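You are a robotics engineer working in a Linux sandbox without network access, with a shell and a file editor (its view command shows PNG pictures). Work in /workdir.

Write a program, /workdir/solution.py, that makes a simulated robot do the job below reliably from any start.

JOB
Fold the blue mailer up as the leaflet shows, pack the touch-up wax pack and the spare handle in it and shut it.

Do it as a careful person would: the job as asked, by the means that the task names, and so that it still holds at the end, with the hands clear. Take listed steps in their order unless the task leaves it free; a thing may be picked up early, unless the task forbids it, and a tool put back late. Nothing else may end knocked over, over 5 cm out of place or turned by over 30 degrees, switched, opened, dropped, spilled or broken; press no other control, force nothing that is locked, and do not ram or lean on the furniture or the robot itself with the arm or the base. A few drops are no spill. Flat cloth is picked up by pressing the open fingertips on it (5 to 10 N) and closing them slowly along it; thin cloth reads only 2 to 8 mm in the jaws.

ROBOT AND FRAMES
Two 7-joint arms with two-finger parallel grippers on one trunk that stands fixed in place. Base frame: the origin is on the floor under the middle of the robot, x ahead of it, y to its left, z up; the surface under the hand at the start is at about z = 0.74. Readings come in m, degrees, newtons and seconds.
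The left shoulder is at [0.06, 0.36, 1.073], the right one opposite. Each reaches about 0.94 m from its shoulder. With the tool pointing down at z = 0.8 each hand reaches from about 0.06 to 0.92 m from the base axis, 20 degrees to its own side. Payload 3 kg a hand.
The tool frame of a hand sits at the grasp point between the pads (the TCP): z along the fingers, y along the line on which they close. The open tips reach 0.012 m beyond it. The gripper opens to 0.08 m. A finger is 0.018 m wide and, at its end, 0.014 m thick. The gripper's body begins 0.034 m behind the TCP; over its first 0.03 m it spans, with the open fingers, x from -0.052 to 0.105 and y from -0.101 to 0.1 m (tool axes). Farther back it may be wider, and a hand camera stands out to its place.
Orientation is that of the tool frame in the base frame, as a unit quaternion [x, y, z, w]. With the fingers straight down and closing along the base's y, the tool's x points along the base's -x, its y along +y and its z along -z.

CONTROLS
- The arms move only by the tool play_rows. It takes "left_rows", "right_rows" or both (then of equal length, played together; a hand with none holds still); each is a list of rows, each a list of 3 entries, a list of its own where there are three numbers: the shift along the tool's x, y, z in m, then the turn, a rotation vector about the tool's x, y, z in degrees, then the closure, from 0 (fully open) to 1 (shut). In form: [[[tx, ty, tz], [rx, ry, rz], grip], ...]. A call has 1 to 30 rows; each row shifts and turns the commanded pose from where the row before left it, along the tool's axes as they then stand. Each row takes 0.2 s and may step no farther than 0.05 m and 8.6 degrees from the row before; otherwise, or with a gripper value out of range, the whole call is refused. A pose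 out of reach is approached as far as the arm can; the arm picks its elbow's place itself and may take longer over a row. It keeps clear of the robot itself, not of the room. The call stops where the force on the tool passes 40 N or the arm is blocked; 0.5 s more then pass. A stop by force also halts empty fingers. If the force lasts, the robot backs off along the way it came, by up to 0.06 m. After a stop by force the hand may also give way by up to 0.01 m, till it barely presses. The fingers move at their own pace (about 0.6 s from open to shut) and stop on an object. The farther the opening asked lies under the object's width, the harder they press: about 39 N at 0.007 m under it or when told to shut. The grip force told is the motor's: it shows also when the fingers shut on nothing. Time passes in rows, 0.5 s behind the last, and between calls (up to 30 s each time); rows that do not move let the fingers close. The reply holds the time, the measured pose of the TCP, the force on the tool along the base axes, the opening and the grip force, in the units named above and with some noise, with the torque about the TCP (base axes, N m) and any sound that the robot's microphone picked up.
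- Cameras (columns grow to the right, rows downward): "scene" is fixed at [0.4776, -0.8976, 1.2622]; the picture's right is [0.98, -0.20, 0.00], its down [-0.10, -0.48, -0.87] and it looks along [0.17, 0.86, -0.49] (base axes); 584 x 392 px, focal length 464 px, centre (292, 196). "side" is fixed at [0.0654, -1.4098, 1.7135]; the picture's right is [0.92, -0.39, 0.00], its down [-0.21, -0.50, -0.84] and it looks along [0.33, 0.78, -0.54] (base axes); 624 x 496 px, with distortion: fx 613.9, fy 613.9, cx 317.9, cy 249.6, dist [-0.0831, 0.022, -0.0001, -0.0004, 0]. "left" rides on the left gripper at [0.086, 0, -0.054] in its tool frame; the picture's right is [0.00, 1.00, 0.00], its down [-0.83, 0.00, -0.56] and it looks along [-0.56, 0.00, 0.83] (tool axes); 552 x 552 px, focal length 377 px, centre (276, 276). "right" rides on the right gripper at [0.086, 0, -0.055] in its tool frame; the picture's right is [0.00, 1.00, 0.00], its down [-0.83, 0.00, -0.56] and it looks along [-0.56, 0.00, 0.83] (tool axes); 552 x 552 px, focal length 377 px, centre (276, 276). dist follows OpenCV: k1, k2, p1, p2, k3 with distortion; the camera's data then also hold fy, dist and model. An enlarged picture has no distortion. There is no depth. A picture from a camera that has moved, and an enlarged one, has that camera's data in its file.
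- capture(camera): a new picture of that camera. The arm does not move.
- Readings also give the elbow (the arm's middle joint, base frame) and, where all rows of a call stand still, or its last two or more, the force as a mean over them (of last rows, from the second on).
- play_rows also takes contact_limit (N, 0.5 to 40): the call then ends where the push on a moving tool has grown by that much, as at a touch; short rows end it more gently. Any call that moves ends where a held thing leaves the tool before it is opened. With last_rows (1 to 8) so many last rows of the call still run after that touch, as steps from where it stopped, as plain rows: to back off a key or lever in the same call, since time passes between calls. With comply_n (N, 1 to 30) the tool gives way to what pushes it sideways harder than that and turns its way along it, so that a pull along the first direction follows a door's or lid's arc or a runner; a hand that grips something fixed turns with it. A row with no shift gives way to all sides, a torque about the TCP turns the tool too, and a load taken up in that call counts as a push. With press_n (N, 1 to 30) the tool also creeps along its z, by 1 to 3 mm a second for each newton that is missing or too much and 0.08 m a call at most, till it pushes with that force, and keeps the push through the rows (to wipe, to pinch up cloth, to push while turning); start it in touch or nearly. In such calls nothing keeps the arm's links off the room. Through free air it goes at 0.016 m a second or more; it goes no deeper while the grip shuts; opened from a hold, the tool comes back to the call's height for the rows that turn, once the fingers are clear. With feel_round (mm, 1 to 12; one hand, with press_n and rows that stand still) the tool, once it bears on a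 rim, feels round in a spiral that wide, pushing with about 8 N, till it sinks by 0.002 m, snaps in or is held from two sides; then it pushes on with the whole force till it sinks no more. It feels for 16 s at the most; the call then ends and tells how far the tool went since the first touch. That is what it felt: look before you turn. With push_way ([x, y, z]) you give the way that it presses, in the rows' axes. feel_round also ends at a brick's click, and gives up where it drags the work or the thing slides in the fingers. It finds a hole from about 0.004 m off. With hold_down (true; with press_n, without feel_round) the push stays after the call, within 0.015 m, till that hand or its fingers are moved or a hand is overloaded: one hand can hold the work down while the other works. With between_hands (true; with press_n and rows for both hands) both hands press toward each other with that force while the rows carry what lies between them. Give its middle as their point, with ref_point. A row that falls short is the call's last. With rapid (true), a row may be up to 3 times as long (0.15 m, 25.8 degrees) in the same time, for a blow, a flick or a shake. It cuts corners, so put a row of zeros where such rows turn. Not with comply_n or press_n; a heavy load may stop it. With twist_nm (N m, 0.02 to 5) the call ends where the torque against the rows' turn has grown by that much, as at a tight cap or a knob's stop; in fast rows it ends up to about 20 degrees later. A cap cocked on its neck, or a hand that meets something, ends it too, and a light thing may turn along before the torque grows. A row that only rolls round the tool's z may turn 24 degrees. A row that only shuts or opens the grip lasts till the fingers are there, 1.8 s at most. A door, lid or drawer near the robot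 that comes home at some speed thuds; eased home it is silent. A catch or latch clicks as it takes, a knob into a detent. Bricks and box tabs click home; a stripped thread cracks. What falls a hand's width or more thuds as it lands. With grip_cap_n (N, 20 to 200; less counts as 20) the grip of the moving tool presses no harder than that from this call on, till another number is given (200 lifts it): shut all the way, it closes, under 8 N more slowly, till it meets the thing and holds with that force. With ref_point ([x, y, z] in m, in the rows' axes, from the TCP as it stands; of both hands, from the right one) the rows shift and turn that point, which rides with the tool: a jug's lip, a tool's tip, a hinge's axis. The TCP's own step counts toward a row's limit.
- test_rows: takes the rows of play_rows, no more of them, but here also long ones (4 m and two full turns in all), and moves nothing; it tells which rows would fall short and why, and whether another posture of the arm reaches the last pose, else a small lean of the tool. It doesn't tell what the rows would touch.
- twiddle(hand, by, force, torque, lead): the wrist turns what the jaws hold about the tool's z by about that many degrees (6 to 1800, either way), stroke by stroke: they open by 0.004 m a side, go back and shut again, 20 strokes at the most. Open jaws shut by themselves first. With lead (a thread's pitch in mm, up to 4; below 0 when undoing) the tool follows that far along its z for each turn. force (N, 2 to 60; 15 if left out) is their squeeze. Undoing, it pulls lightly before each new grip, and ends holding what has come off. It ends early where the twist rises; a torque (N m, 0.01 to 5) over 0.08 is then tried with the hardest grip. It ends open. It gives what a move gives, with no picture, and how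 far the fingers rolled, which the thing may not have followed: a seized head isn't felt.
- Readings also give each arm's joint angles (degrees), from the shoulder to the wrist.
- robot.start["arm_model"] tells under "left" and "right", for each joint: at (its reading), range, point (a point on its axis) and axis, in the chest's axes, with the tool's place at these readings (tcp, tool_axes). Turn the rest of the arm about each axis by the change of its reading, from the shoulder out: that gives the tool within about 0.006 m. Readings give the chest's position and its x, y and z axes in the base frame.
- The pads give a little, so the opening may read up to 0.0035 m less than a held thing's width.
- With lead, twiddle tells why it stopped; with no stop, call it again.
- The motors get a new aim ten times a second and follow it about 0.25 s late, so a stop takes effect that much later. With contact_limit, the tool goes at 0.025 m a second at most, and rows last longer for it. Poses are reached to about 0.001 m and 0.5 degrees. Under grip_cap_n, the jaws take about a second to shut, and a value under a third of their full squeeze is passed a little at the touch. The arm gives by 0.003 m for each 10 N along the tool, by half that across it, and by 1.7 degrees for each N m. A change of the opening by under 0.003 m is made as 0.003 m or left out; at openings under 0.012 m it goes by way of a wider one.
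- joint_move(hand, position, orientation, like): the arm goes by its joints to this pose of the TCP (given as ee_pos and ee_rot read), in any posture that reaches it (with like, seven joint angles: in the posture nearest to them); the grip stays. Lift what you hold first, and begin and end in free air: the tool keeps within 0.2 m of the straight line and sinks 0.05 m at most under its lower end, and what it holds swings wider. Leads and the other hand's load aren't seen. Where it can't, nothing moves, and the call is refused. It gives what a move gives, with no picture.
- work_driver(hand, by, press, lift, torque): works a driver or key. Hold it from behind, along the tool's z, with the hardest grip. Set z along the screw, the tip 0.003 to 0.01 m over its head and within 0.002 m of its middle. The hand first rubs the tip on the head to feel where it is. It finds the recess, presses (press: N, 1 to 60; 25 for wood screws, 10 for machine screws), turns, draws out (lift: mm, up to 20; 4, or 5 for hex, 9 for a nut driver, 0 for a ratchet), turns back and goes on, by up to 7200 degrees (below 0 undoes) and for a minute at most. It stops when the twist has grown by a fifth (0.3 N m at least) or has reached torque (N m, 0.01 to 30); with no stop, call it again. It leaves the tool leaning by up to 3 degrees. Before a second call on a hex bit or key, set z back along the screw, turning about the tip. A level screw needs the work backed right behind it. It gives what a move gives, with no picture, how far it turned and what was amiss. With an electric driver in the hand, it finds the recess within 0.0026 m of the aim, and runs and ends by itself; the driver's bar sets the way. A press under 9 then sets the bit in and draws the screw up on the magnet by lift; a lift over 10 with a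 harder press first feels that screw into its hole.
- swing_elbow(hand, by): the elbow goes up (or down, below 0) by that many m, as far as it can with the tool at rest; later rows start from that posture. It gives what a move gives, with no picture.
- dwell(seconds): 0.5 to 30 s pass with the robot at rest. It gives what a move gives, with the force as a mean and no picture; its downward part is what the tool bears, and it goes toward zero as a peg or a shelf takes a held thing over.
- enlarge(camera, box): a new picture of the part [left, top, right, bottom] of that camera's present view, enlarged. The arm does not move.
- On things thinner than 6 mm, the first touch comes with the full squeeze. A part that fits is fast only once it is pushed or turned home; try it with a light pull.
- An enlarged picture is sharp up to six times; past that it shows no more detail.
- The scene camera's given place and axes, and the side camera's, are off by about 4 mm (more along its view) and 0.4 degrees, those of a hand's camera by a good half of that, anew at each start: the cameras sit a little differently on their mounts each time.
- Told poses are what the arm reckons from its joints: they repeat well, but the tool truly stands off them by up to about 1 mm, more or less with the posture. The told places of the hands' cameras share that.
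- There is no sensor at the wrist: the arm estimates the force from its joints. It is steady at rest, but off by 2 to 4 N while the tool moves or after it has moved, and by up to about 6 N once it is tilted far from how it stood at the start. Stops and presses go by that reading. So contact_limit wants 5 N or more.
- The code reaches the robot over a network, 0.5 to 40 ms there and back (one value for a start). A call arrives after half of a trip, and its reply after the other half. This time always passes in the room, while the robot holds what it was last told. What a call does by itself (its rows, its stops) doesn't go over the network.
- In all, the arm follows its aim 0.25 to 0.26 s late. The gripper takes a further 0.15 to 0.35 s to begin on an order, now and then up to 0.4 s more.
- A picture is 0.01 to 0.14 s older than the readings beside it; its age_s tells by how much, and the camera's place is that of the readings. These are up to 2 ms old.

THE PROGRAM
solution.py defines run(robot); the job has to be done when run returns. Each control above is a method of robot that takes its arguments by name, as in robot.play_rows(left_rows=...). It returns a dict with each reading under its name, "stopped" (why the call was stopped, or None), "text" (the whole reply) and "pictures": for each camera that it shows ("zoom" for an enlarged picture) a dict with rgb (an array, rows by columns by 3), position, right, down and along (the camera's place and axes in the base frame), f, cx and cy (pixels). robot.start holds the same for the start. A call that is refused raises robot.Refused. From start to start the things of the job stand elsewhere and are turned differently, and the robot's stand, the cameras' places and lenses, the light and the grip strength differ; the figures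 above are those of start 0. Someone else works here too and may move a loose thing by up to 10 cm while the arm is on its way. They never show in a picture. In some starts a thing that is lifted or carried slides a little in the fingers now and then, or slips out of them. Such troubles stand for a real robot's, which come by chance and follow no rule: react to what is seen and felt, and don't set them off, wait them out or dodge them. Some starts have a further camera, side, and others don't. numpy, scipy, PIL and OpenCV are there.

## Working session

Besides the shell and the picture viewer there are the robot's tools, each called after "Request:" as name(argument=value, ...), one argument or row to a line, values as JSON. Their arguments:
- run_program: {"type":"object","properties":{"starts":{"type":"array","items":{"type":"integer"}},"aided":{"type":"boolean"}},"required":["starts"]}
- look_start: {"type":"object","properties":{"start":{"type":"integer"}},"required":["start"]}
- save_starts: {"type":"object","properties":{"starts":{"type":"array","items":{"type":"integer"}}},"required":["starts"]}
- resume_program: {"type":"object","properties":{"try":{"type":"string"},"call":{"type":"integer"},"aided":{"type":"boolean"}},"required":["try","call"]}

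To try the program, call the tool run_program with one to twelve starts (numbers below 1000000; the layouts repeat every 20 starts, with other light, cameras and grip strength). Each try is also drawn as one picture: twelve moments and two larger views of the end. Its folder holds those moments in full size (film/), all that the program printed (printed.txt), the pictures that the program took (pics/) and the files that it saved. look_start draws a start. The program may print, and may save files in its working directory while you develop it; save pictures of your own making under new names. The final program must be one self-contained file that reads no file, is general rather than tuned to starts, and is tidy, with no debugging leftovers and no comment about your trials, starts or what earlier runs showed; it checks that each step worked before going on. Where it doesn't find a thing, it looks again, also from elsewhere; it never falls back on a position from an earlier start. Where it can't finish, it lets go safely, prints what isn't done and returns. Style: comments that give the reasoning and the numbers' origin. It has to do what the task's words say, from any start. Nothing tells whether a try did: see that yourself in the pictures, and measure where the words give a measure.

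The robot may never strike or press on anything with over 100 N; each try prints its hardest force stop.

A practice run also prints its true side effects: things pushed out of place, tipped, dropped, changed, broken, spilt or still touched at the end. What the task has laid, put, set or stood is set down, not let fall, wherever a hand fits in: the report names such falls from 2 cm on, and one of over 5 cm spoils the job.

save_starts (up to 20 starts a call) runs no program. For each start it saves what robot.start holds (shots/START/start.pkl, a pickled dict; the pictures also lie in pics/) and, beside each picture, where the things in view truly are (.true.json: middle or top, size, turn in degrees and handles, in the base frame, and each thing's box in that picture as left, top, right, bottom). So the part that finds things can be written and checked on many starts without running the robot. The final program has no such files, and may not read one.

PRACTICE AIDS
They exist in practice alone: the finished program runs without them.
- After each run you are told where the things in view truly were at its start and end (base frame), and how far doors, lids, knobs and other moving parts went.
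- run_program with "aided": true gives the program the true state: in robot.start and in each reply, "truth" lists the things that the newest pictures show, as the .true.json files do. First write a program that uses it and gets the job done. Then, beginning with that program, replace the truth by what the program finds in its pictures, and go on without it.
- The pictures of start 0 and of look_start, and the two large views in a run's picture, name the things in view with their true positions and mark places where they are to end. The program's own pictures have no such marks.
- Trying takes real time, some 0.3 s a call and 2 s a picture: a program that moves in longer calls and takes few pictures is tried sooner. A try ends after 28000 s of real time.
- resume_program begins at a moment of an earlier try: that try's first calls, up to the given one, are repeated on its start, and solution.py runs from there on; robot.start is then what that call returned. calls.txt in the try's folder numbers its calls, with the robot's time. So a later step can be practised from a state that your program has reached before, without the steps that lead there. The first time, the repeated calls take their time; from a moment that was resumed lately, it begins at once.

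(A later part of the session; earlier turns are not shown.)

View /workdir/view/sc0.png

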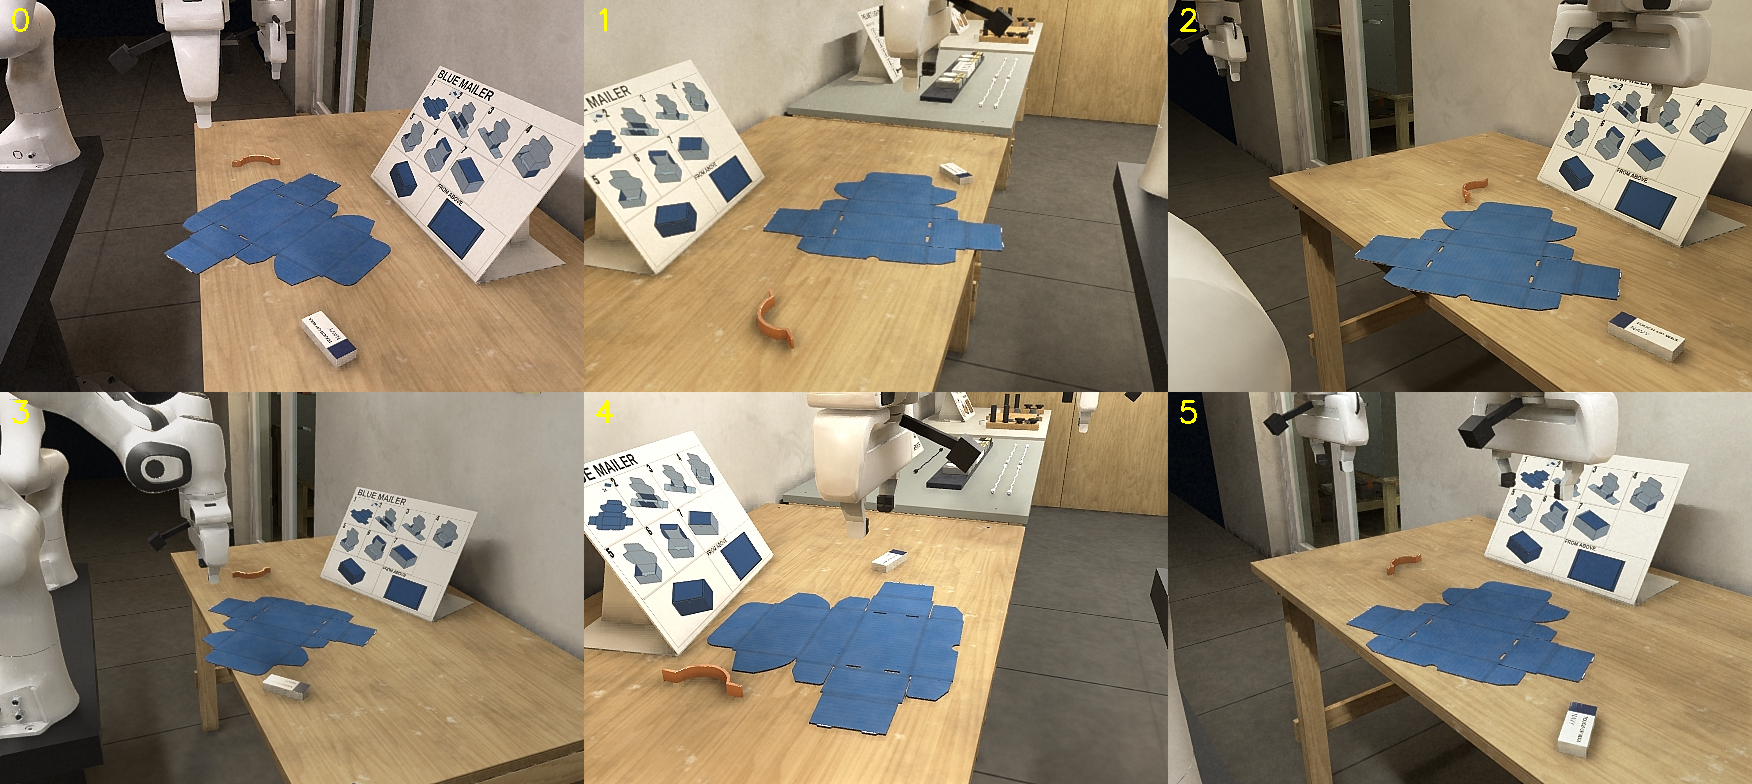

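View /workdir/view/sc6.png

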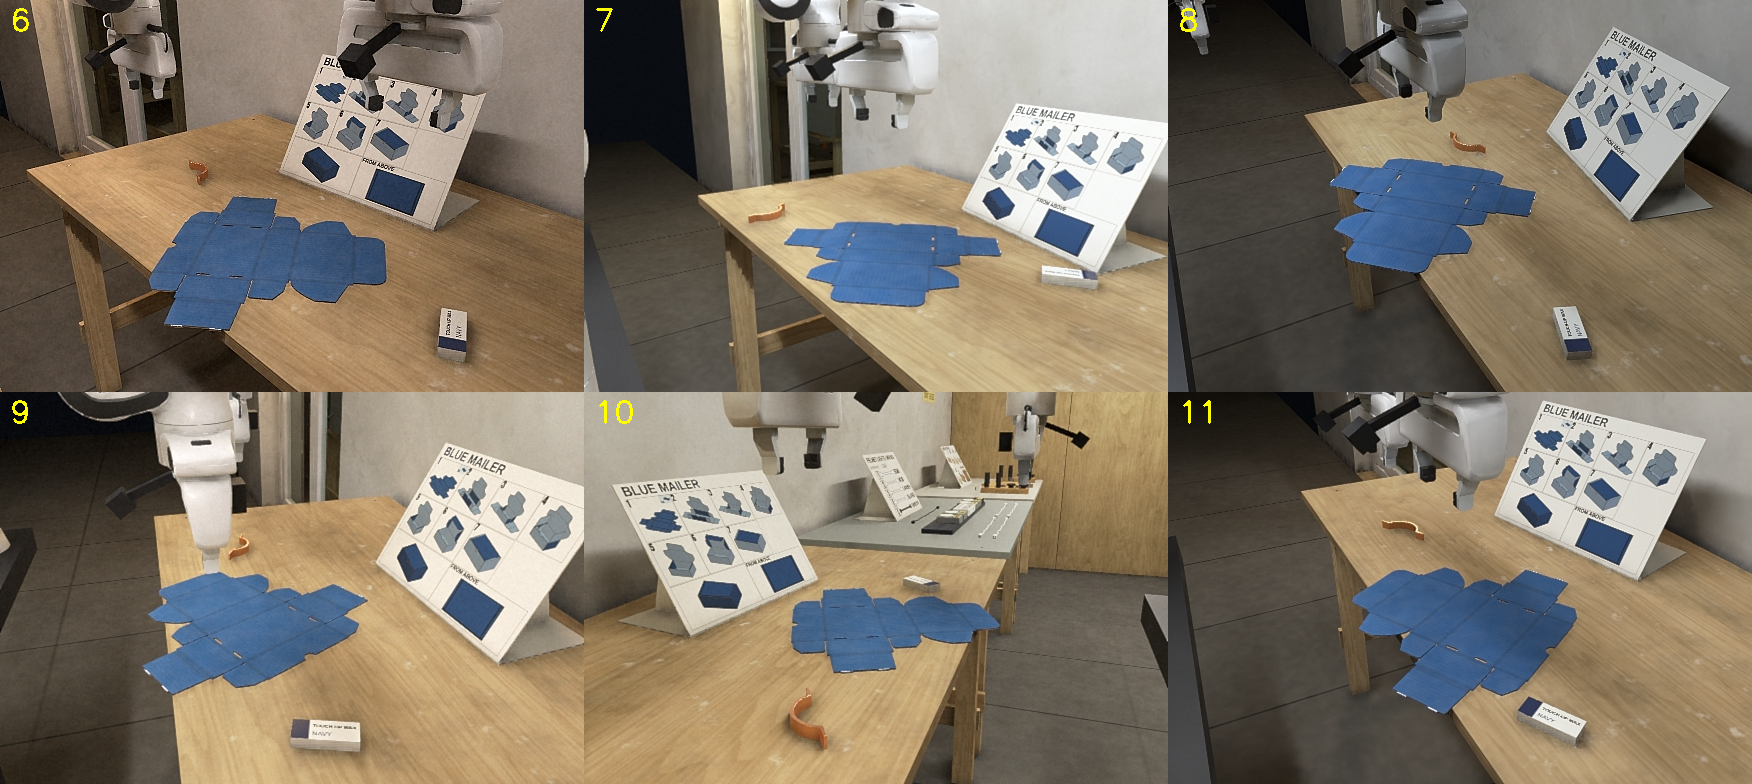

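View /workdir/view/sc12.png

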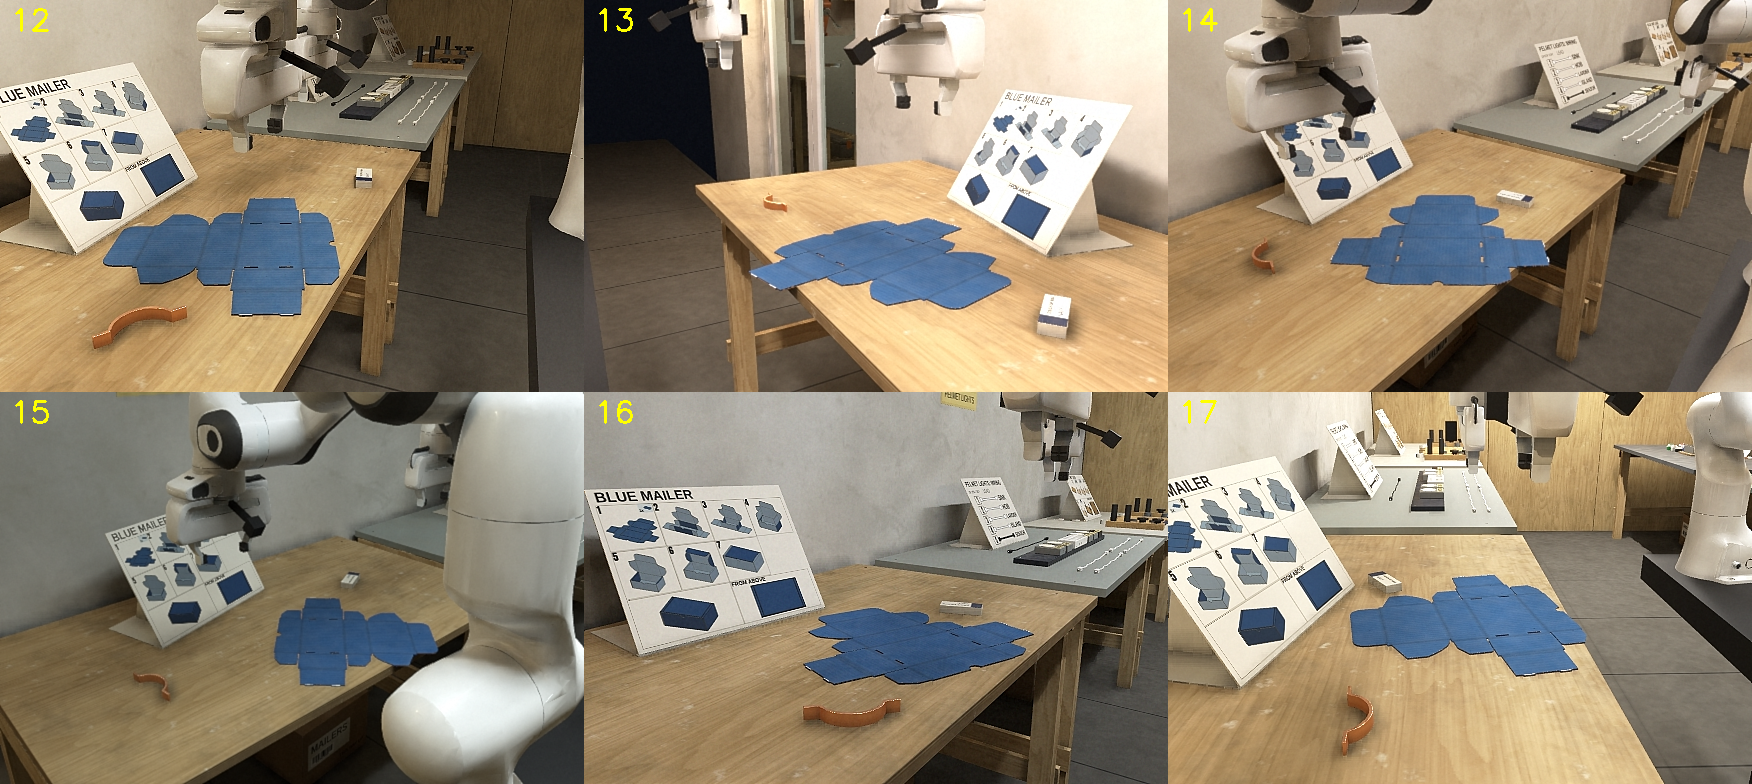

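```bash
cd /workdir; cat > solution.py <<'EOF'
import numpy as np, pickle
from scipy.spatial.transform import Rotation as Rot
def run(robot):
    s=robot.start
    print(s.keys())
    for t in s.get('truth',[]): print(t)
    out={}
    r=robot.enlarge(camera='scene',box=[360,55,584,290]); out['z0']=r['pictures']
    print(r['text'])
    # right hand camera facing the leaflet
    r=robot.joint_move(hand='left',position=[0.5,0.4,1.05],orientation=[0,1,0,0]); print(r['text'])
    r=robot.joint_move(hand='right',position=[0.68,0.0,1.05],orientation=[0,1,0,0]); print(r['text'])
    r=robot.capture(camera='right'); out['a']=r['pictures']
    q=(Rot.from_euler('y',-20,degrees=True)*Rot.from_quat([0,1,0,0])).as_quat()
    r=robot.joint_move(hand='right',position=[0.68,0.0,1.08],orientation=list(q)); print(r['text'])
    r=robot.capture(camera='right'); out['b']=r['pictures']
    q=(Rot.from_euler('y',34,degrees=True)*Rot.from_quat([0,1,0,0])).as_quat()
    r=robot.joint_move(hand='right',position=[0.62,-0.09,1.15],orientation=list(q)); print(r['text'])
    r=robot.capture(camera='right'); out['c']=r['pictures']
    print(r.get('truth'))
    pickle.dump(out,open('out.pkl','wb'))
EOF
```

```text
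(no output)
```

Request:
run_program(
  starts=[0],
  aided=true,
)

```text
start 0: the program ran to its end; ended at 9 s after 8 calls; force stops 0; side effects: none; picture: runs/002_start0/film.png
truly, at the start (base frame, m): blue mailer middle [0.578, -0.051, 0.741], turned -142.0 degrees; touch-up wax pack middle [0.622, -0.421, 0.749], turned 110.0 degrees; blue mailer inside top [0.581, -0.054, 0.743], turned -142.0 degrees; spare handle middle [0.597, 0.211, 0.749], turned 175.0 degrees; blue mailer left front ear middle [0.616, 0.084, 0.741], turned to -0.0 degrees (shut 90.0, open 0.0); blue mailer left inner wall middle [0.728, 0.067, 0.741], turned to 0.0 degrees (shut 90.0, open 0.0); blue mailer left wall top middle [0.702, 0.047, 0.741], turned to 0.0 degrees (shut 90.0, open 0.0); blue mailer left outer wall middle [0.675, 0.026, 0.741], turned to -0.0 degrees (shut 90.0, open 0.0); blue mailer front wall middle [0.526, 0.015, 0.741], turned to 0.0 degrees (shut 90.0, open 0.0); blue mailer right back ear middle [0.541, -0.187, 0.741], turned to 0.0 degrees (shut 90.0, open 0.0); blue mailer right inner wall middle [0.429, -0.17, 0.741], turned to -0.0 degrees (shut 90.0, open 0.0); blue mailer right wall top middle [0.455, -0.149, 0.741], turned to -0.0 degrees (shut 90.0, open 0.0); blue mailer right lid wing middle [0.601, -0.248, 0.741], turned to 0.0 degrees (shut 90.0, open 0.0); blue mailer right outer wall middle [0.481, -0.128, 0.741], turned to -0.0 degrees (shut 90.0, open 0.0); blue mailer left back ear middle [0.719, -0.046, 0.741], turned to 0.0 degrees (shut 90.0, open 0.0); blue mailer right front ear middle [0.438, -0.057, 0.741], turned to -0.0 degrees (shut 90.0, open 0.0)
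truly, at the end (base frame, m): blue mailer middle [0.578, -0.051, 0.741], turned -142.0 degrees; touch-up wax pack middle [0.622, -0.421, 0.749], turned 110.0 degrees; blue mailer inside top [0.581, -0.054, 0.743], turned -142.0 degrees; spare handle middle [0.597, 0.211, 0.749], turned 175.0 degrees; blue mailer back wall middle [0.631, -0.118, 0.741], turned to -0.0 degrees (shut 90.0, open 0.0); blue mailer left back ear middle [0.719, -0.046, 0.741], turned to 0.0 degrees (shut 90.0, open 0.0); blue mailer lid middle [0.682, -0.183, 0.741], turned to -0.0 degrees (shut 90.0, open 0.0); blue mailer right back ear middle [0.541, -0.187, 0.741], turned to 0.0 degrees (shut 90.0, open 0.0); blue mailer left outer wall middle [0.675, 0.026, 0.741], turned to -0.0 degrees (shut 90.0, open 0.0); blue mailer front wall middle [0.526, 0.015, 0.741], turned to 0.0 degrees (shut 90.0, open 0.0); blue mailer right outer wall middle [0.481, -0.128, 0.741], turned to -0.0 degrees (shut 90.0, open 0.0); blue mailer left lid wing middle [0.764, -0.118, 0.741], turned to 0.0 degrees (shut 90.0, open 0.0); blue mailer right lid wing middle [0.601, -0.248, 0.741], turned to 0.0 degrees (shut 90.0, open 0.0); blue mailer left wall top middle [0.702, 0.047, 0.741], turned to 0.0 degrees (shut 90.0, open 0.0); blue mailer left front ear middle [0.616, 0.084, 0.741], turned to -0.0 degrees (shut 90.0, open 0.0); blue mailer right wall top middle [0.455, -0.149, 0.741], turned to -0.0 degrees (shut 90.0, open 0.0)
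truly, parts that move: blue mailer left front ear turns from 90 (shut) to 0 (open) degrees: -0 at the start, -0 to -0 on the way, -0 at the end; blue mailer left inner wall turns from 90 (shut) to 0 (open) degrees: 0 at the start, 0 to 0 on the way, 0 at the end; blue mailer left wall top turns from 90 (shut) to 0 (open) degrees: 0 at the start, 0 to 0 on the way, 0 at the end; blue mailer left outer wall turns from 90 (shut) to 0 (open) degrees: -0 at the start, -0 to -0 on the way, -0 at the end; blue mailer front wall turns from 90 (shut) to 0 (open) degrees: 0 at the start, 0 to 0 on the way, 0 at the end; blue mailer right back ear turns from 90 (shut) to 0 (open) degrees: 0 at the start, 0 to 0 on the way, 0 at the end; blue mailer right inner wall turns from 90 (shut) to 0 (open) degrees: -0 at the start, -0 to -0 on the way, -0 at the end; blue mailer right wall top turns from 90 (shut) to 0 (open) degrees: -0 at the start, -0 to -0 on the way, -0 at the end
 0.758], 'handles': [[0.598, 0.225, 0.749]]}, {'name': 'blue mailer back wall', 'centre': [0.631, -0.118, 0.741], 'moves': 'turns', 'axis': [-0.78, -0.62, 0.0], 'pivot': [0.612, -0.094, 0.741], 'now': -0.0, 'shut_open': [90.0, 0.0]}, {'name': 'blue mailer left back ear', 'centre': [0.719, -0.046, 0.741], 'handles': [[0.731, -0.031, 0.741]], 'moves': 'turns', 'axis': [0.62, -0.78, 0.0], 'pivot': [0.702, -0.062, 0.741], 'now': 0.0, 'shut_open': [90.0, 0.0]}, {'name': 'blue mailer lid', 'centre': [0.682, -0.183, 0.741], 'moves': 'turns', 'axis': [-0.78, -0.62, 0.0], 'pivot': [0.65, -0.141, 0.741], 'now': -0.0, 'shut_open': [90.0, 0.0]}, {'name': 'blue mailer right back ear', 'centre': [0.541, -0.187, 0.741], 'handles': [[0.524, -0.195, 0.741]], 'moves': 'turns', 'axis': [-0.62, 0.78, 0.0], 'pivot': [0.561, -0.174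, 0.741], 'now': 0.0, 'shut_open': [90.0, 0.0]}, {'name': 'blue mailer left outer wall', 'centre': [0.675, 0.026, 0.741], 'moves': 'turns', 'axis': [0.62, -0.78, 0.0], 'pivot': [0.651, 0.007, 0.741], 'now': -0.0, 'shut_open': [90.0, 0.0]}, {'name': 'blue mailer front wall', 'centre': [0.526, 0.015, 0.741], 'moves': 'turns', 'axis': [0.78, 0.62, 0.0], 'pivot': [0.545, -0.009, 0.741], 'now': 0.0, 'shut_open': [90.0, 0.0]}, {'name': 'blue mailer right outer wall', 'centre': [0.481, -0.128, 0.741], 'moves': 'turns', 'axis': [-0.62, 0.78, 0.0], 'pivot': [0.505, -0.109, 0.741], 'now': -0.0, 'shut_open': [90.0, 0.0]}, {'name': 'blue mailer left lid wing', 'centre': [0.764, -0.118, 0.741], 'handles': [[0.788, -0.113, 0.741]], 'moves': 'turns', 'axis': [0.62, -0.78, 0.0], 'pivot': [0.746, -0.13, 0.741], 'now': 0.0, 'shut_open': [90.0, 0.0]}, {'name': 'blue mailer right lid wing', 'centre': [0.601, -0.248, 0.741], 'handles': [[0.591, -0.269, 0.741]], 'moves': 'turns', 'axis': [-0.62, 0.78, 0.0], 'pivot': [0.617, -0.232, 0.741], 'now': 0.0, 'shut_open': [90.0, 0.0]}, {'name': 'blue mailer left wall top', 'centre': [0.702, 0.047, 0.741], 'moves': 'turns', 'axis': [0.62, -0.78, 0.0], 'pivot': [0.699, 0.045, 0.741], 'now': 0.0, 'shut_open': [90.0, 0.0]}, {'name': 'blue mailer left front ear', 'centre': [0.616, 0.084, 0.741], 'handles': [[0.632, 0.093, 0.741]], 'moves': 'turns', 'axis': [0.62, -0.78, 0.0], 'pivot': [0.596, 0.071, 0.741], 'now': -0.0, 'shut_open': [90.0, 0.0]}, {'name': 'blue mailer right wall top', 'centre': [0.455, -0.149, 0.741], 'moves': 'turns', 'axis': [-0.62, 0.78, 0.0], 'pivot': [0.457, -0.147, 0.741], 'now': -0.0, 'shut_open': [90.0, 0.0]}]
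```

```bash
cd /workdir; ls -R runs/002_start0; cat runs/002_start0/calls.txt; head -c 9000 runs/002_start0/printed.txt | tail -c 4000
```

```text
runs/002_start0:
calls.txt
film
film.png
out.pkl
pics
printed.txt
solution.py

runs/002_start0/film:
00_0s.png
01_0s.png
02_0s.png
03_5s.png
04_5s.png
05_5s.png
06_5s.png
07_5s.png
08_5s.png
09_9s.png
10_9s.png
11_9s.png

runs/002_start0/pics:
000_left.json
000_left.png
000_right.json
000_right.png
000_scene.json
000_scene.png
000_side.json
000_side.png
001_zoom.json
001_zoom.png
005_right.json
005_right.png
007_right.json
007_right.png
009_right.json
009_right.png
1 0.1 s enlarge
2 2.5 s joint_move
3 5.2 s joint_move
4 5.3 s capture
5 6.6 s joint_move
6 6.6 s capture
7 9.2 s joint_move
8 9.2 s capture
01, 0.0]
left_wrist_force: [1.2, -0.8, -0.5]
left_moment: [0.25, -0.02, -0.07]
left_width: 0.0799
left_gripper_force: 0.0
left_joint angles: [-5.9, -16.7, 0.8, 140.0, 0.4, 56.7, -5.6]
left_elbow: [0.0489, 0.3578, 1.3989]
right_ee_pos: [0.6798, -0.0003, 1.0802]
right_ee_rot: [-0.001, 0.985, -0.002, 0.173]
right_wrist_force: [2.2, -0.3, 0.6]
right_moment: [0.01, 0.17, 0.16]
right_width: 0.0799
right_gripper_force: 0.1
right_joint angles: [37.9, 21.0, -6.9, 94.1, -10.7, 48.5, 37.8]
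right_elbow: [0.216, -0.2509, 1.3389]
chest position: [-0.0002, -0.0, 1.0728]
chest axes: [[1.0, -0.0001, 0.0001], [0.0001, 1.0, 0.0001], [-0.0001, -0.0001, 1.0]]
t: 9.2
left_ee_pos: [0.5007, 0.3992, 1.0501]
left_ee_rot: [0.002, 1.0, -0.001, 0.0]
left_wrist_force: [0.1, -0.4, -1.6]
left_moment: [0.16, 0.01, 0.09]
left_width: 0.0799
left_gripper_force: 0.0
left_joint angles: [-5.9, -16.7, 0.8, 140.0, 0.4, 56.7, -5.6]
left_elbow: [0.0489, 0.3578, 1.3989]
right_ee_pos: [0.6201, -0.0902, 1.1501]
right_ee_rot: [0.001, 0.956, 0.0, -0.292]
right_wrist_force: [0.1, 2.2, 0.4]
right_moment: [-0.19, -0.13, 0.35]
right_width: 0.0799
right_gripper_force: 0.2
right_joint angles: [17.8, 44.8, 6.8, 38.8, 10.6, 127.6, 28.3]
right_elbow: [0.324, -0.2649, 1.24]
chest position: [-0.0002, -0.0, 1.0728]
chest axes: [[1.0, 0.0, 0.0001], [0.0, 1.0, 0.0001], [-0.0001, -0.0001, 1.0]]
[{'name': 'blue mailer', 'centre': [0.578, -0.051, 0.741], 'size': [0.186, 0.108, 0.003], 'yaw': -142.0, 'tilt': 0, 'foot_top_z': [0.74, 0.743]}, {'name': 'touch-up wax pack', 'centre': [0.622, -0.421, 0.749], 'size': [0.09, 0.036, 0.018], 'yaw': 110.0, 'tilt': 0, 'foot_top_z': [0.74, 0.758]}, {'name': 'blue mailer inside', 'top': [0.581, -0.054, 0.743], 'size': [0.142, 0.081], 'yaw': -142.0}, {'name': 'spare handle', 'centre': [0.597, 0.211, 0.749], 'size': [0.125, 0.033, 0.018], 'yaw': 175.0, 'tilt': 0, 'foot_top_z': [0.74, 0.758], 'handles': [[0.598, 0.225, 0.749]]}, {'name': 'blue mailer back wall', 'centre': [0.631, -0.118, 0.741], 'moves': 'turns', 'axis': [-0.78, -0.62, 0.0], 'pivot': [0.612, -0.094, 0.741], 'now': -0.0, 'shut_open': [90.0, 0.0]}, {'name': 'blue mailer left back ear', 'centre': [0.719, -0.046, 0.741], 'handles': [[0.731, -0.031, 0.741]], 'moves': 'turns', 'axis': [0.62, -0.78, 0.0], 'pivot': [0.702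, -0.062, 0.741], 'now': 0.0, 'shut_open': [90.0, 0.0]}, {'name': 'blue mailer lid', 'centre': [0.682, -0.183, 0.741], 'moves': 'turns', 'axis': [-0.78, -0.62, 0.0], 'pivot': [0.65, -0.141, 0.741], 'now': -0.0, 'shut_open': [90.0, 0.0]}, {'name': 'blue mailer right back ear', 'centre': [0.541, -0.187, 0.741], 'handles': [[0.524, -0.195, 0.741]], 'moves': 'turns', 'axis': [-0.62, 0.78, 0.0], 'pivot': [0.561, -0.174, 0.741], 'now': 0.0, 'shut_open': [90.0, 0.0]}, {'name': 'blue mailer left outer wall', 'centre': [0.675, 0.026, 0.741], 'moves': 'turns', 'axis': [0.62, -0.78, 0.0], 'pivot': [0.651, 0.007, 0.741], 'now': -0.0, 'shut_open': [90.0, 0.0]}, {'name': 'blue mailer front wall', 'centre': [0.526, 0.015, 0.741], 'moves': 'turns', 'axis': [0.78, 0.62, 0.0], 'pivot': [0.545, -0.009, 0.741], 'now': 0.0, 'shut_open': [90.0, 0.0]}, {'name': 'blue mailer right outer wall', 'centre': [0.481, -0.128, 0.741], 'moves': 'turns', 'axis': [-0.62, 0.78, 0.0], 'pivot': [0.505, -0.109, 0.741], 'now': -0.0, 'shut_open': [90.0, 0.0]}, {'name': 'blue mailer left lid wing', 'centre': [0.764, -0.118, 0.741], 'handles': [[0.788, -0.113, 0.741]], 'moves': 'turns', 'axis': [0.62, -0.78, 0.0], 'pivot': [0.746, -0.13, 0.741], 'now': 0.0, 'shut_open': [90.0, 0.0]}, {'name': 'blue mailer right lid wing', 'centre': [0.601, -0.248, 0.741], 'handles': [[0.591, -0.269, 0.741]], 'moves': 'turns', 'axis': [-0.62, 0.78, 0.0], 'pivot': [0.617, -0.232, 0.741], 'now': 0.0, 'shut_open': [90.0, 0.0]}, {'name': 'blue mailer left wall top', 'centre': [0.702, 0.047, 0.741], 'moves': 'turns', 'axis': [0.62, -0.78, 0.0], 'pivot': [0.699, 0.045, 0.741], 'now': 0.0, 'shut_open': [90.0, 0.0]}, {'name': 'blue mailer left front
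```

View /workdir/runs/002_start0/pics/007_right.png

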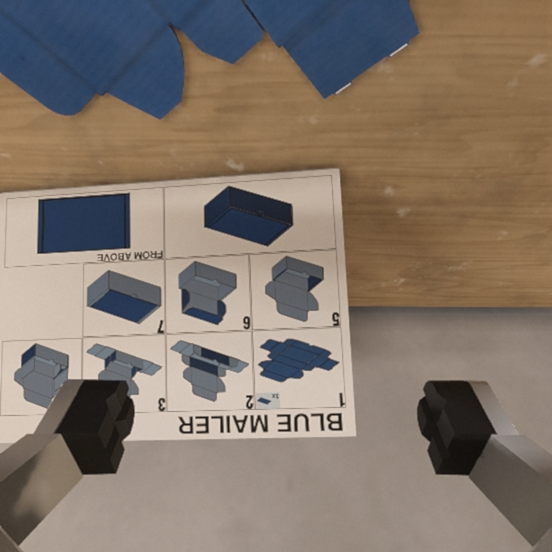

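View /workdir/runs/002_start0/pics/009_right.png

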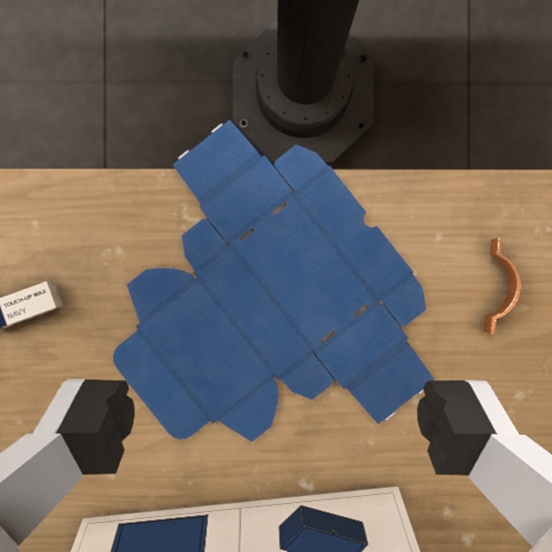

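```bash
cd /workdir; cat > solution.py <<'EOF'
import numpy as np, pickle
from scipy.spatial.transform import Rotation as Rot
def run(robot):
    out={}
    r=robot.joint_move(hand='left',position=[0.5,0.4,1.05],orientation=[0,1,0,0])
    q=(Rot.from_euler('y',-28,degrees=True)*Rot.from_quat([0,1,0,0])).as_quat()
    r=robot.joint_move(hand='right',position=[0.70,-0.04,1.1],orientation=list(q))
    r=robot.capture(camera='right'); out['b']=r['pictures']
    for i,b in enumerate([[30,170,230,370],[200,170,400,370],[30,60,400,430]]):
        r=robot.enlarge(camera='right',box=b); out['l%d'%i]=r['pictures']
    q=(Rot.from_euler('y',34,degrees=True)*Rot.from_quat([0,1,0,0])).as_quat()
    r=robot.joint_move(hand='right',position=[0.67,-0.07,1.13],orientation=list(q))
    r=robot.capture(camera='right'); out['c']=r['pictures']
    for i,(x,y) in enumerate([(70,30),(250,30),(70,210),(250,210)]):
        r=robot.enlarge(camera='right',box=[x,y,x+200,y+200]); out['m%d'%i]=r['pictures']
    pickle.dump(out,open('out.pkl','wb'))
EOF
```

```text
(no output)
```

Request:
run_program(
  starts=[0],
)

```text
start 0: the program crashed; ended at 4 s after 7 calls; force stops 0; side effects: none; picture: runs/003_start0/film.png
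truly, at the start (base frame, m): blue mailer middle [0.578, -0.051, 0.741], turned -142.0 degrees; touch-up wax pack middle [0.622, -0.421, 0.749], turned 110.0 degrees; blue mailer inside top [0.581, -0.054, 0.743], turned -142.0 degrees; spare handle middle [0.597, 0.211, 0.749], turned 175.0 degrees; blue mailer left front ear middle [0.616, 0.084, 0.741], turned to -0.0 degrees (shut 90.0, open 0.0); blue mailer left inner wall middle [0.728, 0.067, 0.741], turned to 0.0 degrees (shut 90.0, open 0.0); blue mailer left wall top middle [0.702, 0.047, 0.741], turned to 0.0 degrees (shut 90.0, open 0.0); blue mailer left outer wall middle [0.675, 0.026, 0.741], turned to -0.0 degrees (shut 90.0, open 0.0); blue mailer front wall middle [0.526, 0.015, 0.741], turned to 0.0 degrees (shut 90.0, open 0.0); blue mailer right back ear middle [0.541, -0.187, 0.741], turned to 0.0 degrees (shut 90.0, open 0.0); blue mailer right inner wall middle [0.429, -0.17, 0.741], turned to -0.0 degrees (shut 90.0, open 0.0); blue mailer right wall top middle [0.455, -0.149, 0.741], turned to -0.0 degrees (shut 90.0, open 0.0); blue mailer right lid wing middle [0.601, -0.248, 0.741], turned to 0.0 degrees (shut 90.0, open 0.0); blue mailer right outer wall middle [0.481, -0.128, 0.741], turned to -0.0 degrees (shut 90.0, open 0.0); blue mailer left back ear middle [0.719, -0.046, 0.741], turned to 0.0 degrees (shut 90.0, open 0.0); blue mailer right front ear middle [0.438, -0.057, 0.741], turned to -0.0 degrees (shut 90.0, open 0.0)
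truly, at the end (base frame, m): blue mailer middle [0.578, -0.051, 0.741], turned -142.0 degrees; touch-up wax pack middle [0.622, -0.421, 0.749], turned 110.0 degrees; blue mailer inside top [0.581, -0.054, 0.743], turned -142.0 degrees; spare handle middle [0.597, 0.211, 0.749], turned 175.0 degrees; blue mailer left back ear middle [0.719, -0.046, 0.741], turned to 0.0 degrees (shut 90.0, open 0.0); blue mailer left outer wall middle [0.675, 0.026, 0.741], turned to -0.0 degrees (shut 90.0, open 0.0); blue mailer left wall top middle [0.702, 0.047, 0.741], turned to 0.0 degrees (shut 90.0, open 0.0); blue mailer left lid wing middle [0.764, -0.118, 0.741], turned to 0.0 degrees (shut 90.0, open 0.0); blue mailer back wall middle [0.631, -0.118, 0.741], turned to -0.0 degrees (shut 90.0, open 0.0); blue mailer left inner wall middle [0.728, 0.067, 0.741], turned to 0.0 degrees (shut 90.0, open 0.0); blue mailer lid middle [0.682, -0.183, 0.741], turned to -0.0 degrees (shut 90.0, open 0.0); blue mailer left front ear middle [0.616, 0.084, 0.741], turned to -0.0 degrees (shut 90.0, open 0.0); leaflet middle [0.98, -0.126, 0.873], turned -84.0 degrees; blue mailer front wall middle [0.526, 0.015, 0.741], turned to 0.0 degrees (shut 90.0, open 0.0); blue mailer tuck flap middle [0.732, -0.245, 0.741], turned to -0.0 degrees (shut 90.0, open 0.0); blue mailer right back ear middle [0.541, -0.187, 0.741], turned to 0.0 degrees (shut 90.0, open 0.0)
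truly, parts that move: blue mailer left front ear turns from 90 (shut) to 0 (open) degrees: -0 at the start, -0 to -0 on the way, -0 at the end; blue mailer left inner wall turns from 90 (shut) to 0 (open) degrees: 0 at the start, 0 to 0 on the way, 0 at the end; blue mailer left wall top turns from 90 (shut) to 0 (open) degrees: 0 at the start, 0 to 0 on the way, 0 at the end; blue mailer left outer wall turns from 90 (shut) to 0 (open) degrees: -0 at the start, -0 to -0 on the way, -0 at the end; blue mailer front wall turns from 90 (shut) to 0 (open) degrees: 0 at the start, 0 to 0 on the way, 0 at the end; blue mailer right back ear turns from 90 (shut) to 0 (open) degrees: 0 at the start, 0 to 0 on the way, 0 at the end; blue mailer right inner wall turns from 90 (shut) to 0 (open) degrees: -0 at the start, -0 to -0 on the way, -0 at the end; blue mailer right wall top turns from 90 (shut) to 0 (open) degrees: -0 at the start, -0 to -0 on the way, -0 at the end
Traceback (most recent call last):
  File "solution.py", line 12, in run
    r=robot.joint_move(hand='right',position=[0.67,-0.07,1.13],orientation=list(q))
Refused: it found no way there; nothing moved
```

```bash
cd /workdir; ls runs/003_start0/pics; python3 -c "
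import cv2,glob,numpy as np
fs=sorted(glob.glob('runs/003_start0/pics/*zoom.png'))
ims=[cv2.imread(f)[::-1,::-1] for f in fs]
print([i.shape for i in ims])
cv2.imwrite('view/leaf.png',np.hstack([ims[1],ims[0]]))
"
```

```text
000_left.json
000_left.png
000_right.json
000_right.png
000_scene.json
000_scene.png
000_side.json
000_side.png
003_right.json
003_right.png
004_zoom.json
004_zoom.png
005_zoom.json
005_zoom.png
006_zoom.json
006_zoom.png
[(552, 552, 3), (552, 552, 3), (552, 552, 3)]
```

View /workdir/view/leaf.png

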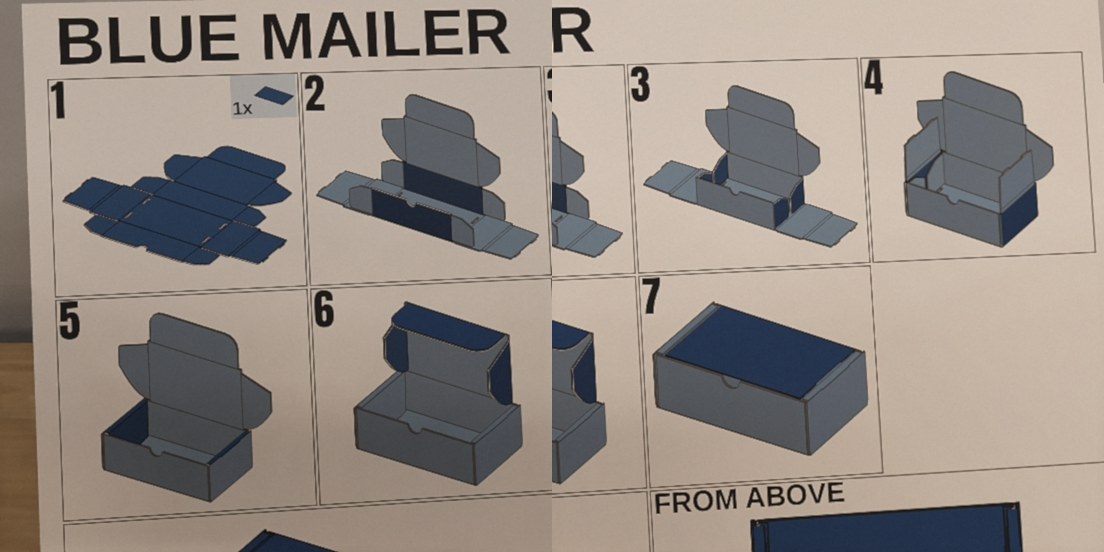

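```bash
cd /workdir; cat > geo.py <<'EOF'
import pickle,json,glob,numpy as np
acc={}
for s in range(20):
    T={}
    for f in glob.glob(f'shots/{s}/pics/*.true.json'):
        for x in json.load(open(f))['things']: T[x['name']]=x
    c=np.array(T['blue mailer']['centre'][:2])
    a=np.radians(T['blue mailer']['yaw'])
    R=np.array([[np.cos(a),-np.sin(a)],[np.sin(a),np.cos(a)]])
    for n,x in T.items():
        if 'moves' in x:
            for k in ('centre','pivot'):
                acc.setdefault((n,k),[]).append((np.array(x[k][:2])-c)@R)
            if 'handles' in x: acc.setdefault((n,'h'),[]).append((np.array(x['handles'][0][:2])-c)@R)
        if n=='leaflet': print(s,x)
for k in sorted(acc): print(k,len(acc[k]),np.round(np.mean(acc[k],0)*1000,1))
EOF
python3 geo.py
cat > solution.py <<'EOF'
import numpy as np, pickle
from scipy.spatial.transform import Rotation as Rot
def run(robot):
    out={}
    r=robot.joint_move(hand='left',position=[0.5,0.4,1.05],orientation=[0,1,0,0])
    q=(Rot.from_euler('y',25,degrees=True)*Rot.from_quat([0,1,0,0])).as_quat()
    r=robot.joint_move(hand='right',position=[0.66,-0.07,1.11],orientation=list(q))
    r=robot.capture(camera='right'); out['c']=r['pictures']
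    for i,(x,y) in enumerate([(70,30),(250,30),(70,210),(250,210)]):
        r=robot.enlarge(camera='right',box=[x,y,x+200,y+200]); out['m%d'%i]=r['pictures']
    r=robot.joint_move(hand='right',position=[0.55,-0.3,1.0],orientation=[0,1,0,0])
    r=robot.play_rows(right_rows=[[[0,0,0],[0,0,0],1.0]]*3)
    print(r.keys(), r['pictures'].keys(), len(r.get('truth',[])))
    print(r['text'])
    r=robot.capture(camera='scene'); out['s']=r['pictures']
    r=robot.enlarge(camera='scene',box=[170,20,370,220]); out['h1']=r['pictures']
    for k in range(2):
        r=robot.play_rows(right_rows=[[[0,0,0],[0,0,9],0.6]]*5)
        r=robot.enlarge(camera='scene',box=[150,0,390,240]); out['h%d'%(k+2)]=r['pictures']
        out['p%d'%(k+2)]=(r['right_ee_pos'],r['right_ee_rot'])
    print(robot.test_rows(right_rows=[[[0,0,0.1],[0,0,0],0.6],[[-0.9,0,0],[0,0,0],0.6]])['text'])
    pickle.dump(out,open('out.pkl','wb'))
EOF
```

```text
('blue mailer back wall', 'centre') 15 [-0.2 84.7]
('blue mailer back wall', 'pivot') 15 [-0.1 53.9]
('blue mailer front wall', 'centre') 15 [ -0.1 -84.2]
('blue mailer front wall', 'pivot') 15 [  0.  -53.8]
('blue mailer left back ear', 'centre') 17 [-113.8   83. ]
('blue mailer left back ear', 'h') 17 [-132.    79.2]
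('blue mailer left back ear', 'pivot') 17 [-90.   85.3]
('blue mailer left front ear', 'centre') 13 [-113.5  -83.2]
('blue mailer left front ear', 'h') 13 [-131.8  -79.5]
('blue mailer left front ear', 'pivot') 13 [-89.7 -85.3]
('blue mailer left inner wall', 'centre') 12 [-190.9    0.3]
('blue mailer left inner wall', 'h') 12 [-2.133e+02  1.000e-01]
('blue mailer left inner wall', 'pivot') 12 [-1.611e+02  1.000e-01]
('blue mailer left lid wing', 'centre') 13 [-104.4  167.7]
('blue mailer left lid wing', 'h') 13 [-125.9  178.4]
('blue mailer left lid wing', 'pivot') 13 [-81.9 165.8]
('blue mailer left outer wall', 'centre') 15 [-1.24e+02 -1.00e-01]
('blue mailer left outer wall', 'pivot') 15 [-93.2   0.1]
('blue mailer left wall top', 'centre') 14 [-157.9   -0.2]
('blue mailer left wall top', 'pivot') 14 [-1.543e+02 -1.000e-01]
('blue mailer lid', 'centre') 14 [ -0.2 167.4]
('blue mailer lid', 'pivot') 14 [ -0. 115.]
('blue mailer right back ear', 'centre') 17 [113.6  83.1]
('blue mailer right back ear', 'h') 17 [131.9  79.4]
('blue mailer right back ear', 'pivot') 17 [89.7 85.3]
('blue mailer right front ear', 'centre') 15 [113.6 -83.2]
('blue mailer right front ear', 'h') 15 [131.8 -79.3]
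('blue mailer right front ear', 'pivot') 15 [ 90.  -85.1]
('blue mailer right inner wall', 'centre') 11 [191.1   0. ]
('blue mailer right inner wall', 'h') 11 [2.136e+02 2.000e-01]
('blue mailer right inner wall', 'pivot') 11 [1.611e+02 1.000e-01]
('blue mailer right lid wing', 'centre') 15 [104.1 168. ]
('blue mailer right lid wing', 'h') 15 [125.5 178.8]
('blue mailer right lid wing', 'pivot') 15 [ 81.7 166.1]
('blue mailer right outer wall', 'centre') 14 [124.1   0. ]
('blue mailer right outer wall', 'pivot') 14 [93.2  0. ]
('blue mailer right wall top', 'centre') 12 [1.579e+02 1.000e-01]
('blue mailer right wall top', 'pivot') 12 [1.544e+02 1.000e-01]
('blue mailer tuck flap', 'centre') 11 [ -0.4 246.6]
('blue mailer tuck flap', 'h') 11 [ -0.3 265.6]
('blue mailer tuck flap', 'pivot') 11 [ -0.3 219.7]
```

Request:
run_program(
  starts=[0],
  aided=true,
)

```text
start 0: the program crashed; ended at 12 s after 13 calls; force stops 0; side effects: none; picture: runs/004_start0/film.png
truly, at the start (base frame, m): blue mailer middle [0.578, -0.051, 0.741], turned -142.0 degrees; touch-up wax pack middle [0.622, -0.421, 0.749], turned 110.0 degrees; blue mailer inside top [0.581, -0.054, 0.743], turned -142.0 degrees; spare handle middle [0.597, 0.211, 0.749], turned 175.0 degrees; blue mailer left front ear middle [0.616, 0.084, 0.741], turned to -0.0 degrees (shut 90.0, open 0.0); blue mailer left inner wall middle [0.728, 0.067, 0.741], turned to 0.0 degrees (shut 90.0, open 0.0); blue mailer left wall top middle [0.702, 0.047, 0.741], turned to 0.0 degrees (shut 90.0, open 0.0); blue mailer left outer wall middle [0.675, 0.026, 0.741], turned to -0.0 degrees (shut 90.0, open 0.0); blue mailer front wall middle [0.526, 0.015, 0.741], turned to 0.0 degrees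 (shut 90.0, open 0.0); blue mailer right back ear middle [0.541, -0.187, 0.741], turned to 0.0 degrees (shut 90.0, open 0.0); blue mailer right inner wall middle [0.429, -0.17, 0.741], turned to -0.0 degrees (shut 90.0, open 0.0); blue mailer right wall top middle [0.455, -0.149, 0.741], turned to -0.0 degrees (shut 90.0, open 0.0); blue mailer right lid wing middle [0.601, -0.248, 0.741], turned to 0.0 degrees (shut 90.0, open 0.0); blue mailer right outer wall middle [0.481, -0.128, 0.741], turned to -0.0 degrees (shut 90.0, open 0.0); blue mailer left back ear middle [0.719, -0.046, 0.741], turned to 0.0 degrees (shut 90.0, open 0.0); blue mailer right front ear middle [0.438, -0.057, 0.741], turned to -0.0 degrees (shut 90.0, open 0.0)
truly, at the end (base frame, m): blue mailer middle [0.578, -0.051, 0.741], turned -142.0 degrees; touch-up wax pack middle [0.622, -0.421, 0.749], turned 110.0 degrees; blue mailer inside top [0.581, -0.054, 0.743], turned -142.0 degrees; spare handle middle [0.597, 0.211, 0.749], turned 175.0 degrees; blue mailer right lid wing middle [0.601, -0.248, 0.741], turned to 0.0 degrees (shut 90.0, open 0.0); blue mailer right back ear middle [0.541, -0.187, 0.741], turned to 0.0 degrees (shut 90.0, open 0.0); blue mailer lid middle [0.682, -0.183, 0.741], turned to -0.0 degrees (shut 90.0, open 0.0); blue mailer right inner wall middle [0.429, -0.17, 0.741], turned to -0.0 degrees (shut 90.0, open 0.0); blue mailer right wall top middle [0.455, -0.149, 0.741], turned to -0.0 degrees (shut 90.0, open 0.0); blue mailer right outer wall middle [0.481, -0.128, 0.741], turned to -0.0 degrees (shut 90.0, open 0.0); blue mailer tuck flap middle [0.732, -0.245, 0.741], turned to -0.0 degrees (shut 90.0, open 0.0); blue mailer back wall middle [0.631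, -0.118, 0.741], turned to -0.0 degrees (shut 90.0, open 0.0); blue mailer right front ear middle [0.438, -0.057, 0.741], turned to -0.0 degrees (shut 90.0, open 0.0); blue mailer left lid wing middle [0.764, -0.118, 0.741], turned to 0.0 degrees (shut 90.0, open 0.0); blue mailer left back ear middle [0.719, -0.046, 0.741], turned to 0.0 degrees (shut 90.0, open 0.0); blue mailer front wall middle [0.526, 0.015, 0.741], turned to 0.0 degrees (shut 90.0, open 0.0)
truly, parts that move: blue mailer left front ear turns from 90 (shut) to 0 (open) degrees: -0 at the start, -0 to -0 on the way, -0 at the end; blue mailer left inner wall turns from 90 (shut) to 0 (open) degrees: 0 at the start, 0 to 0 on the way, 0 at the end; blue mailer left wall top turns from 90 (shut) to 0 (open) degrees: 0 at the start, 0 to 0 on the way, 0 at the end; blue mailer left outer wall turns from 90 (shut) to 0 (open) degrees: -0 at the start, -0 to -0 on the way, -0 at the end; blue mailer front wall turns from 90 (shut) to 0 (open) degrees: 0 at the start, 0 to 0 on the way, 0 at the end; blue mailer right back ear turns from 90 (shut) to 0 (open) degrees: 0 at the start, 0 to 0 on the way, 0 at the end; blue mailer right inner wall turns from 90 (shut) to 0 (open) degrees: -0 at the start, -0 to -0 on the way, -0 at the end; blue mailer right wall top turns from 90 (shut) to 0 (open) degrees: -0 at the start, -0 to -0 on the way, -0 at the end
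dict_keys(['stopped', 'text', 't', 'left_ee_pos', 'left_ee_rot', 'left_wrist_force', 'left_mean force', 'left_moment', 'left_width', 'left_gripper_force', 'left_joint angles', 'left_elbow', 'right_ee_pos', 'right_ee_rot', 'right_wrist_force', 'right_mean force', 'right_moment', 'right_width', 'right_gripper_force', 'right_joint angles', 'right_elbow', "right joints allow a turn about the tool's z of", 'chest position', 'chest axes', 'truth', 'pictures']) dict_keys([]) 16
t: 10.6
left_ee_pos: [0.5, 0.4001, 1.0499]
left_ee_rot: [0.002, 1.0, -0.002, 0.0]
left_wrist_force: [0.9, 0.5, -1.2]
left_mean force: [0.95, 0.44, -1.19]
left_moment: [0.07, 0.16, 0.08]
left_width: 0.0799
left_gripper_force: 0.1
left_joint angles: [-6.0, -16.8, 0.7, 140.2, 0.4, 56.7, -5.7]
left_elbow: [0.0479, 0.3579, 1.399]
right_ee_pos: [0.5498, -0.3001, 0.9996]
right_ee_rot: [0.002, 1.0, -0.001, -0.001]
right_wrist_force: [0.1, 0.7, 1.2]
right_mean force: [0.02, 0.71, 1.19]
right_moment: [-0.04, -0.02, 0.18]
right_width: 0.0
right_gripper_force: 31.0
right_joint angles: [6.9, -3.9, 0.0, 134.5, -0.1, 49.6, 7.3]
right_elbow: [0.12, -0.3531, 1.3941]
right joints allow a turn about the tool's z of: [110.0, -210.0]
chest position: [-0.0001, 0.0001, 1.0728]
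chest axes: [[1.0, 0.0, 0.0], [0.0, 1.0, 0.0], [0.0, 0.0, 1.0]]
Traceback (most recent call last):
  File "solution.py", line 20, in run
    out['p%d'%(k+2)]=(r['right_ee_pos'],r['right_ee_rot'])
                      ~^^^^^^^^^^^^^^^^
KeyError: 'right_ee_pos'
```

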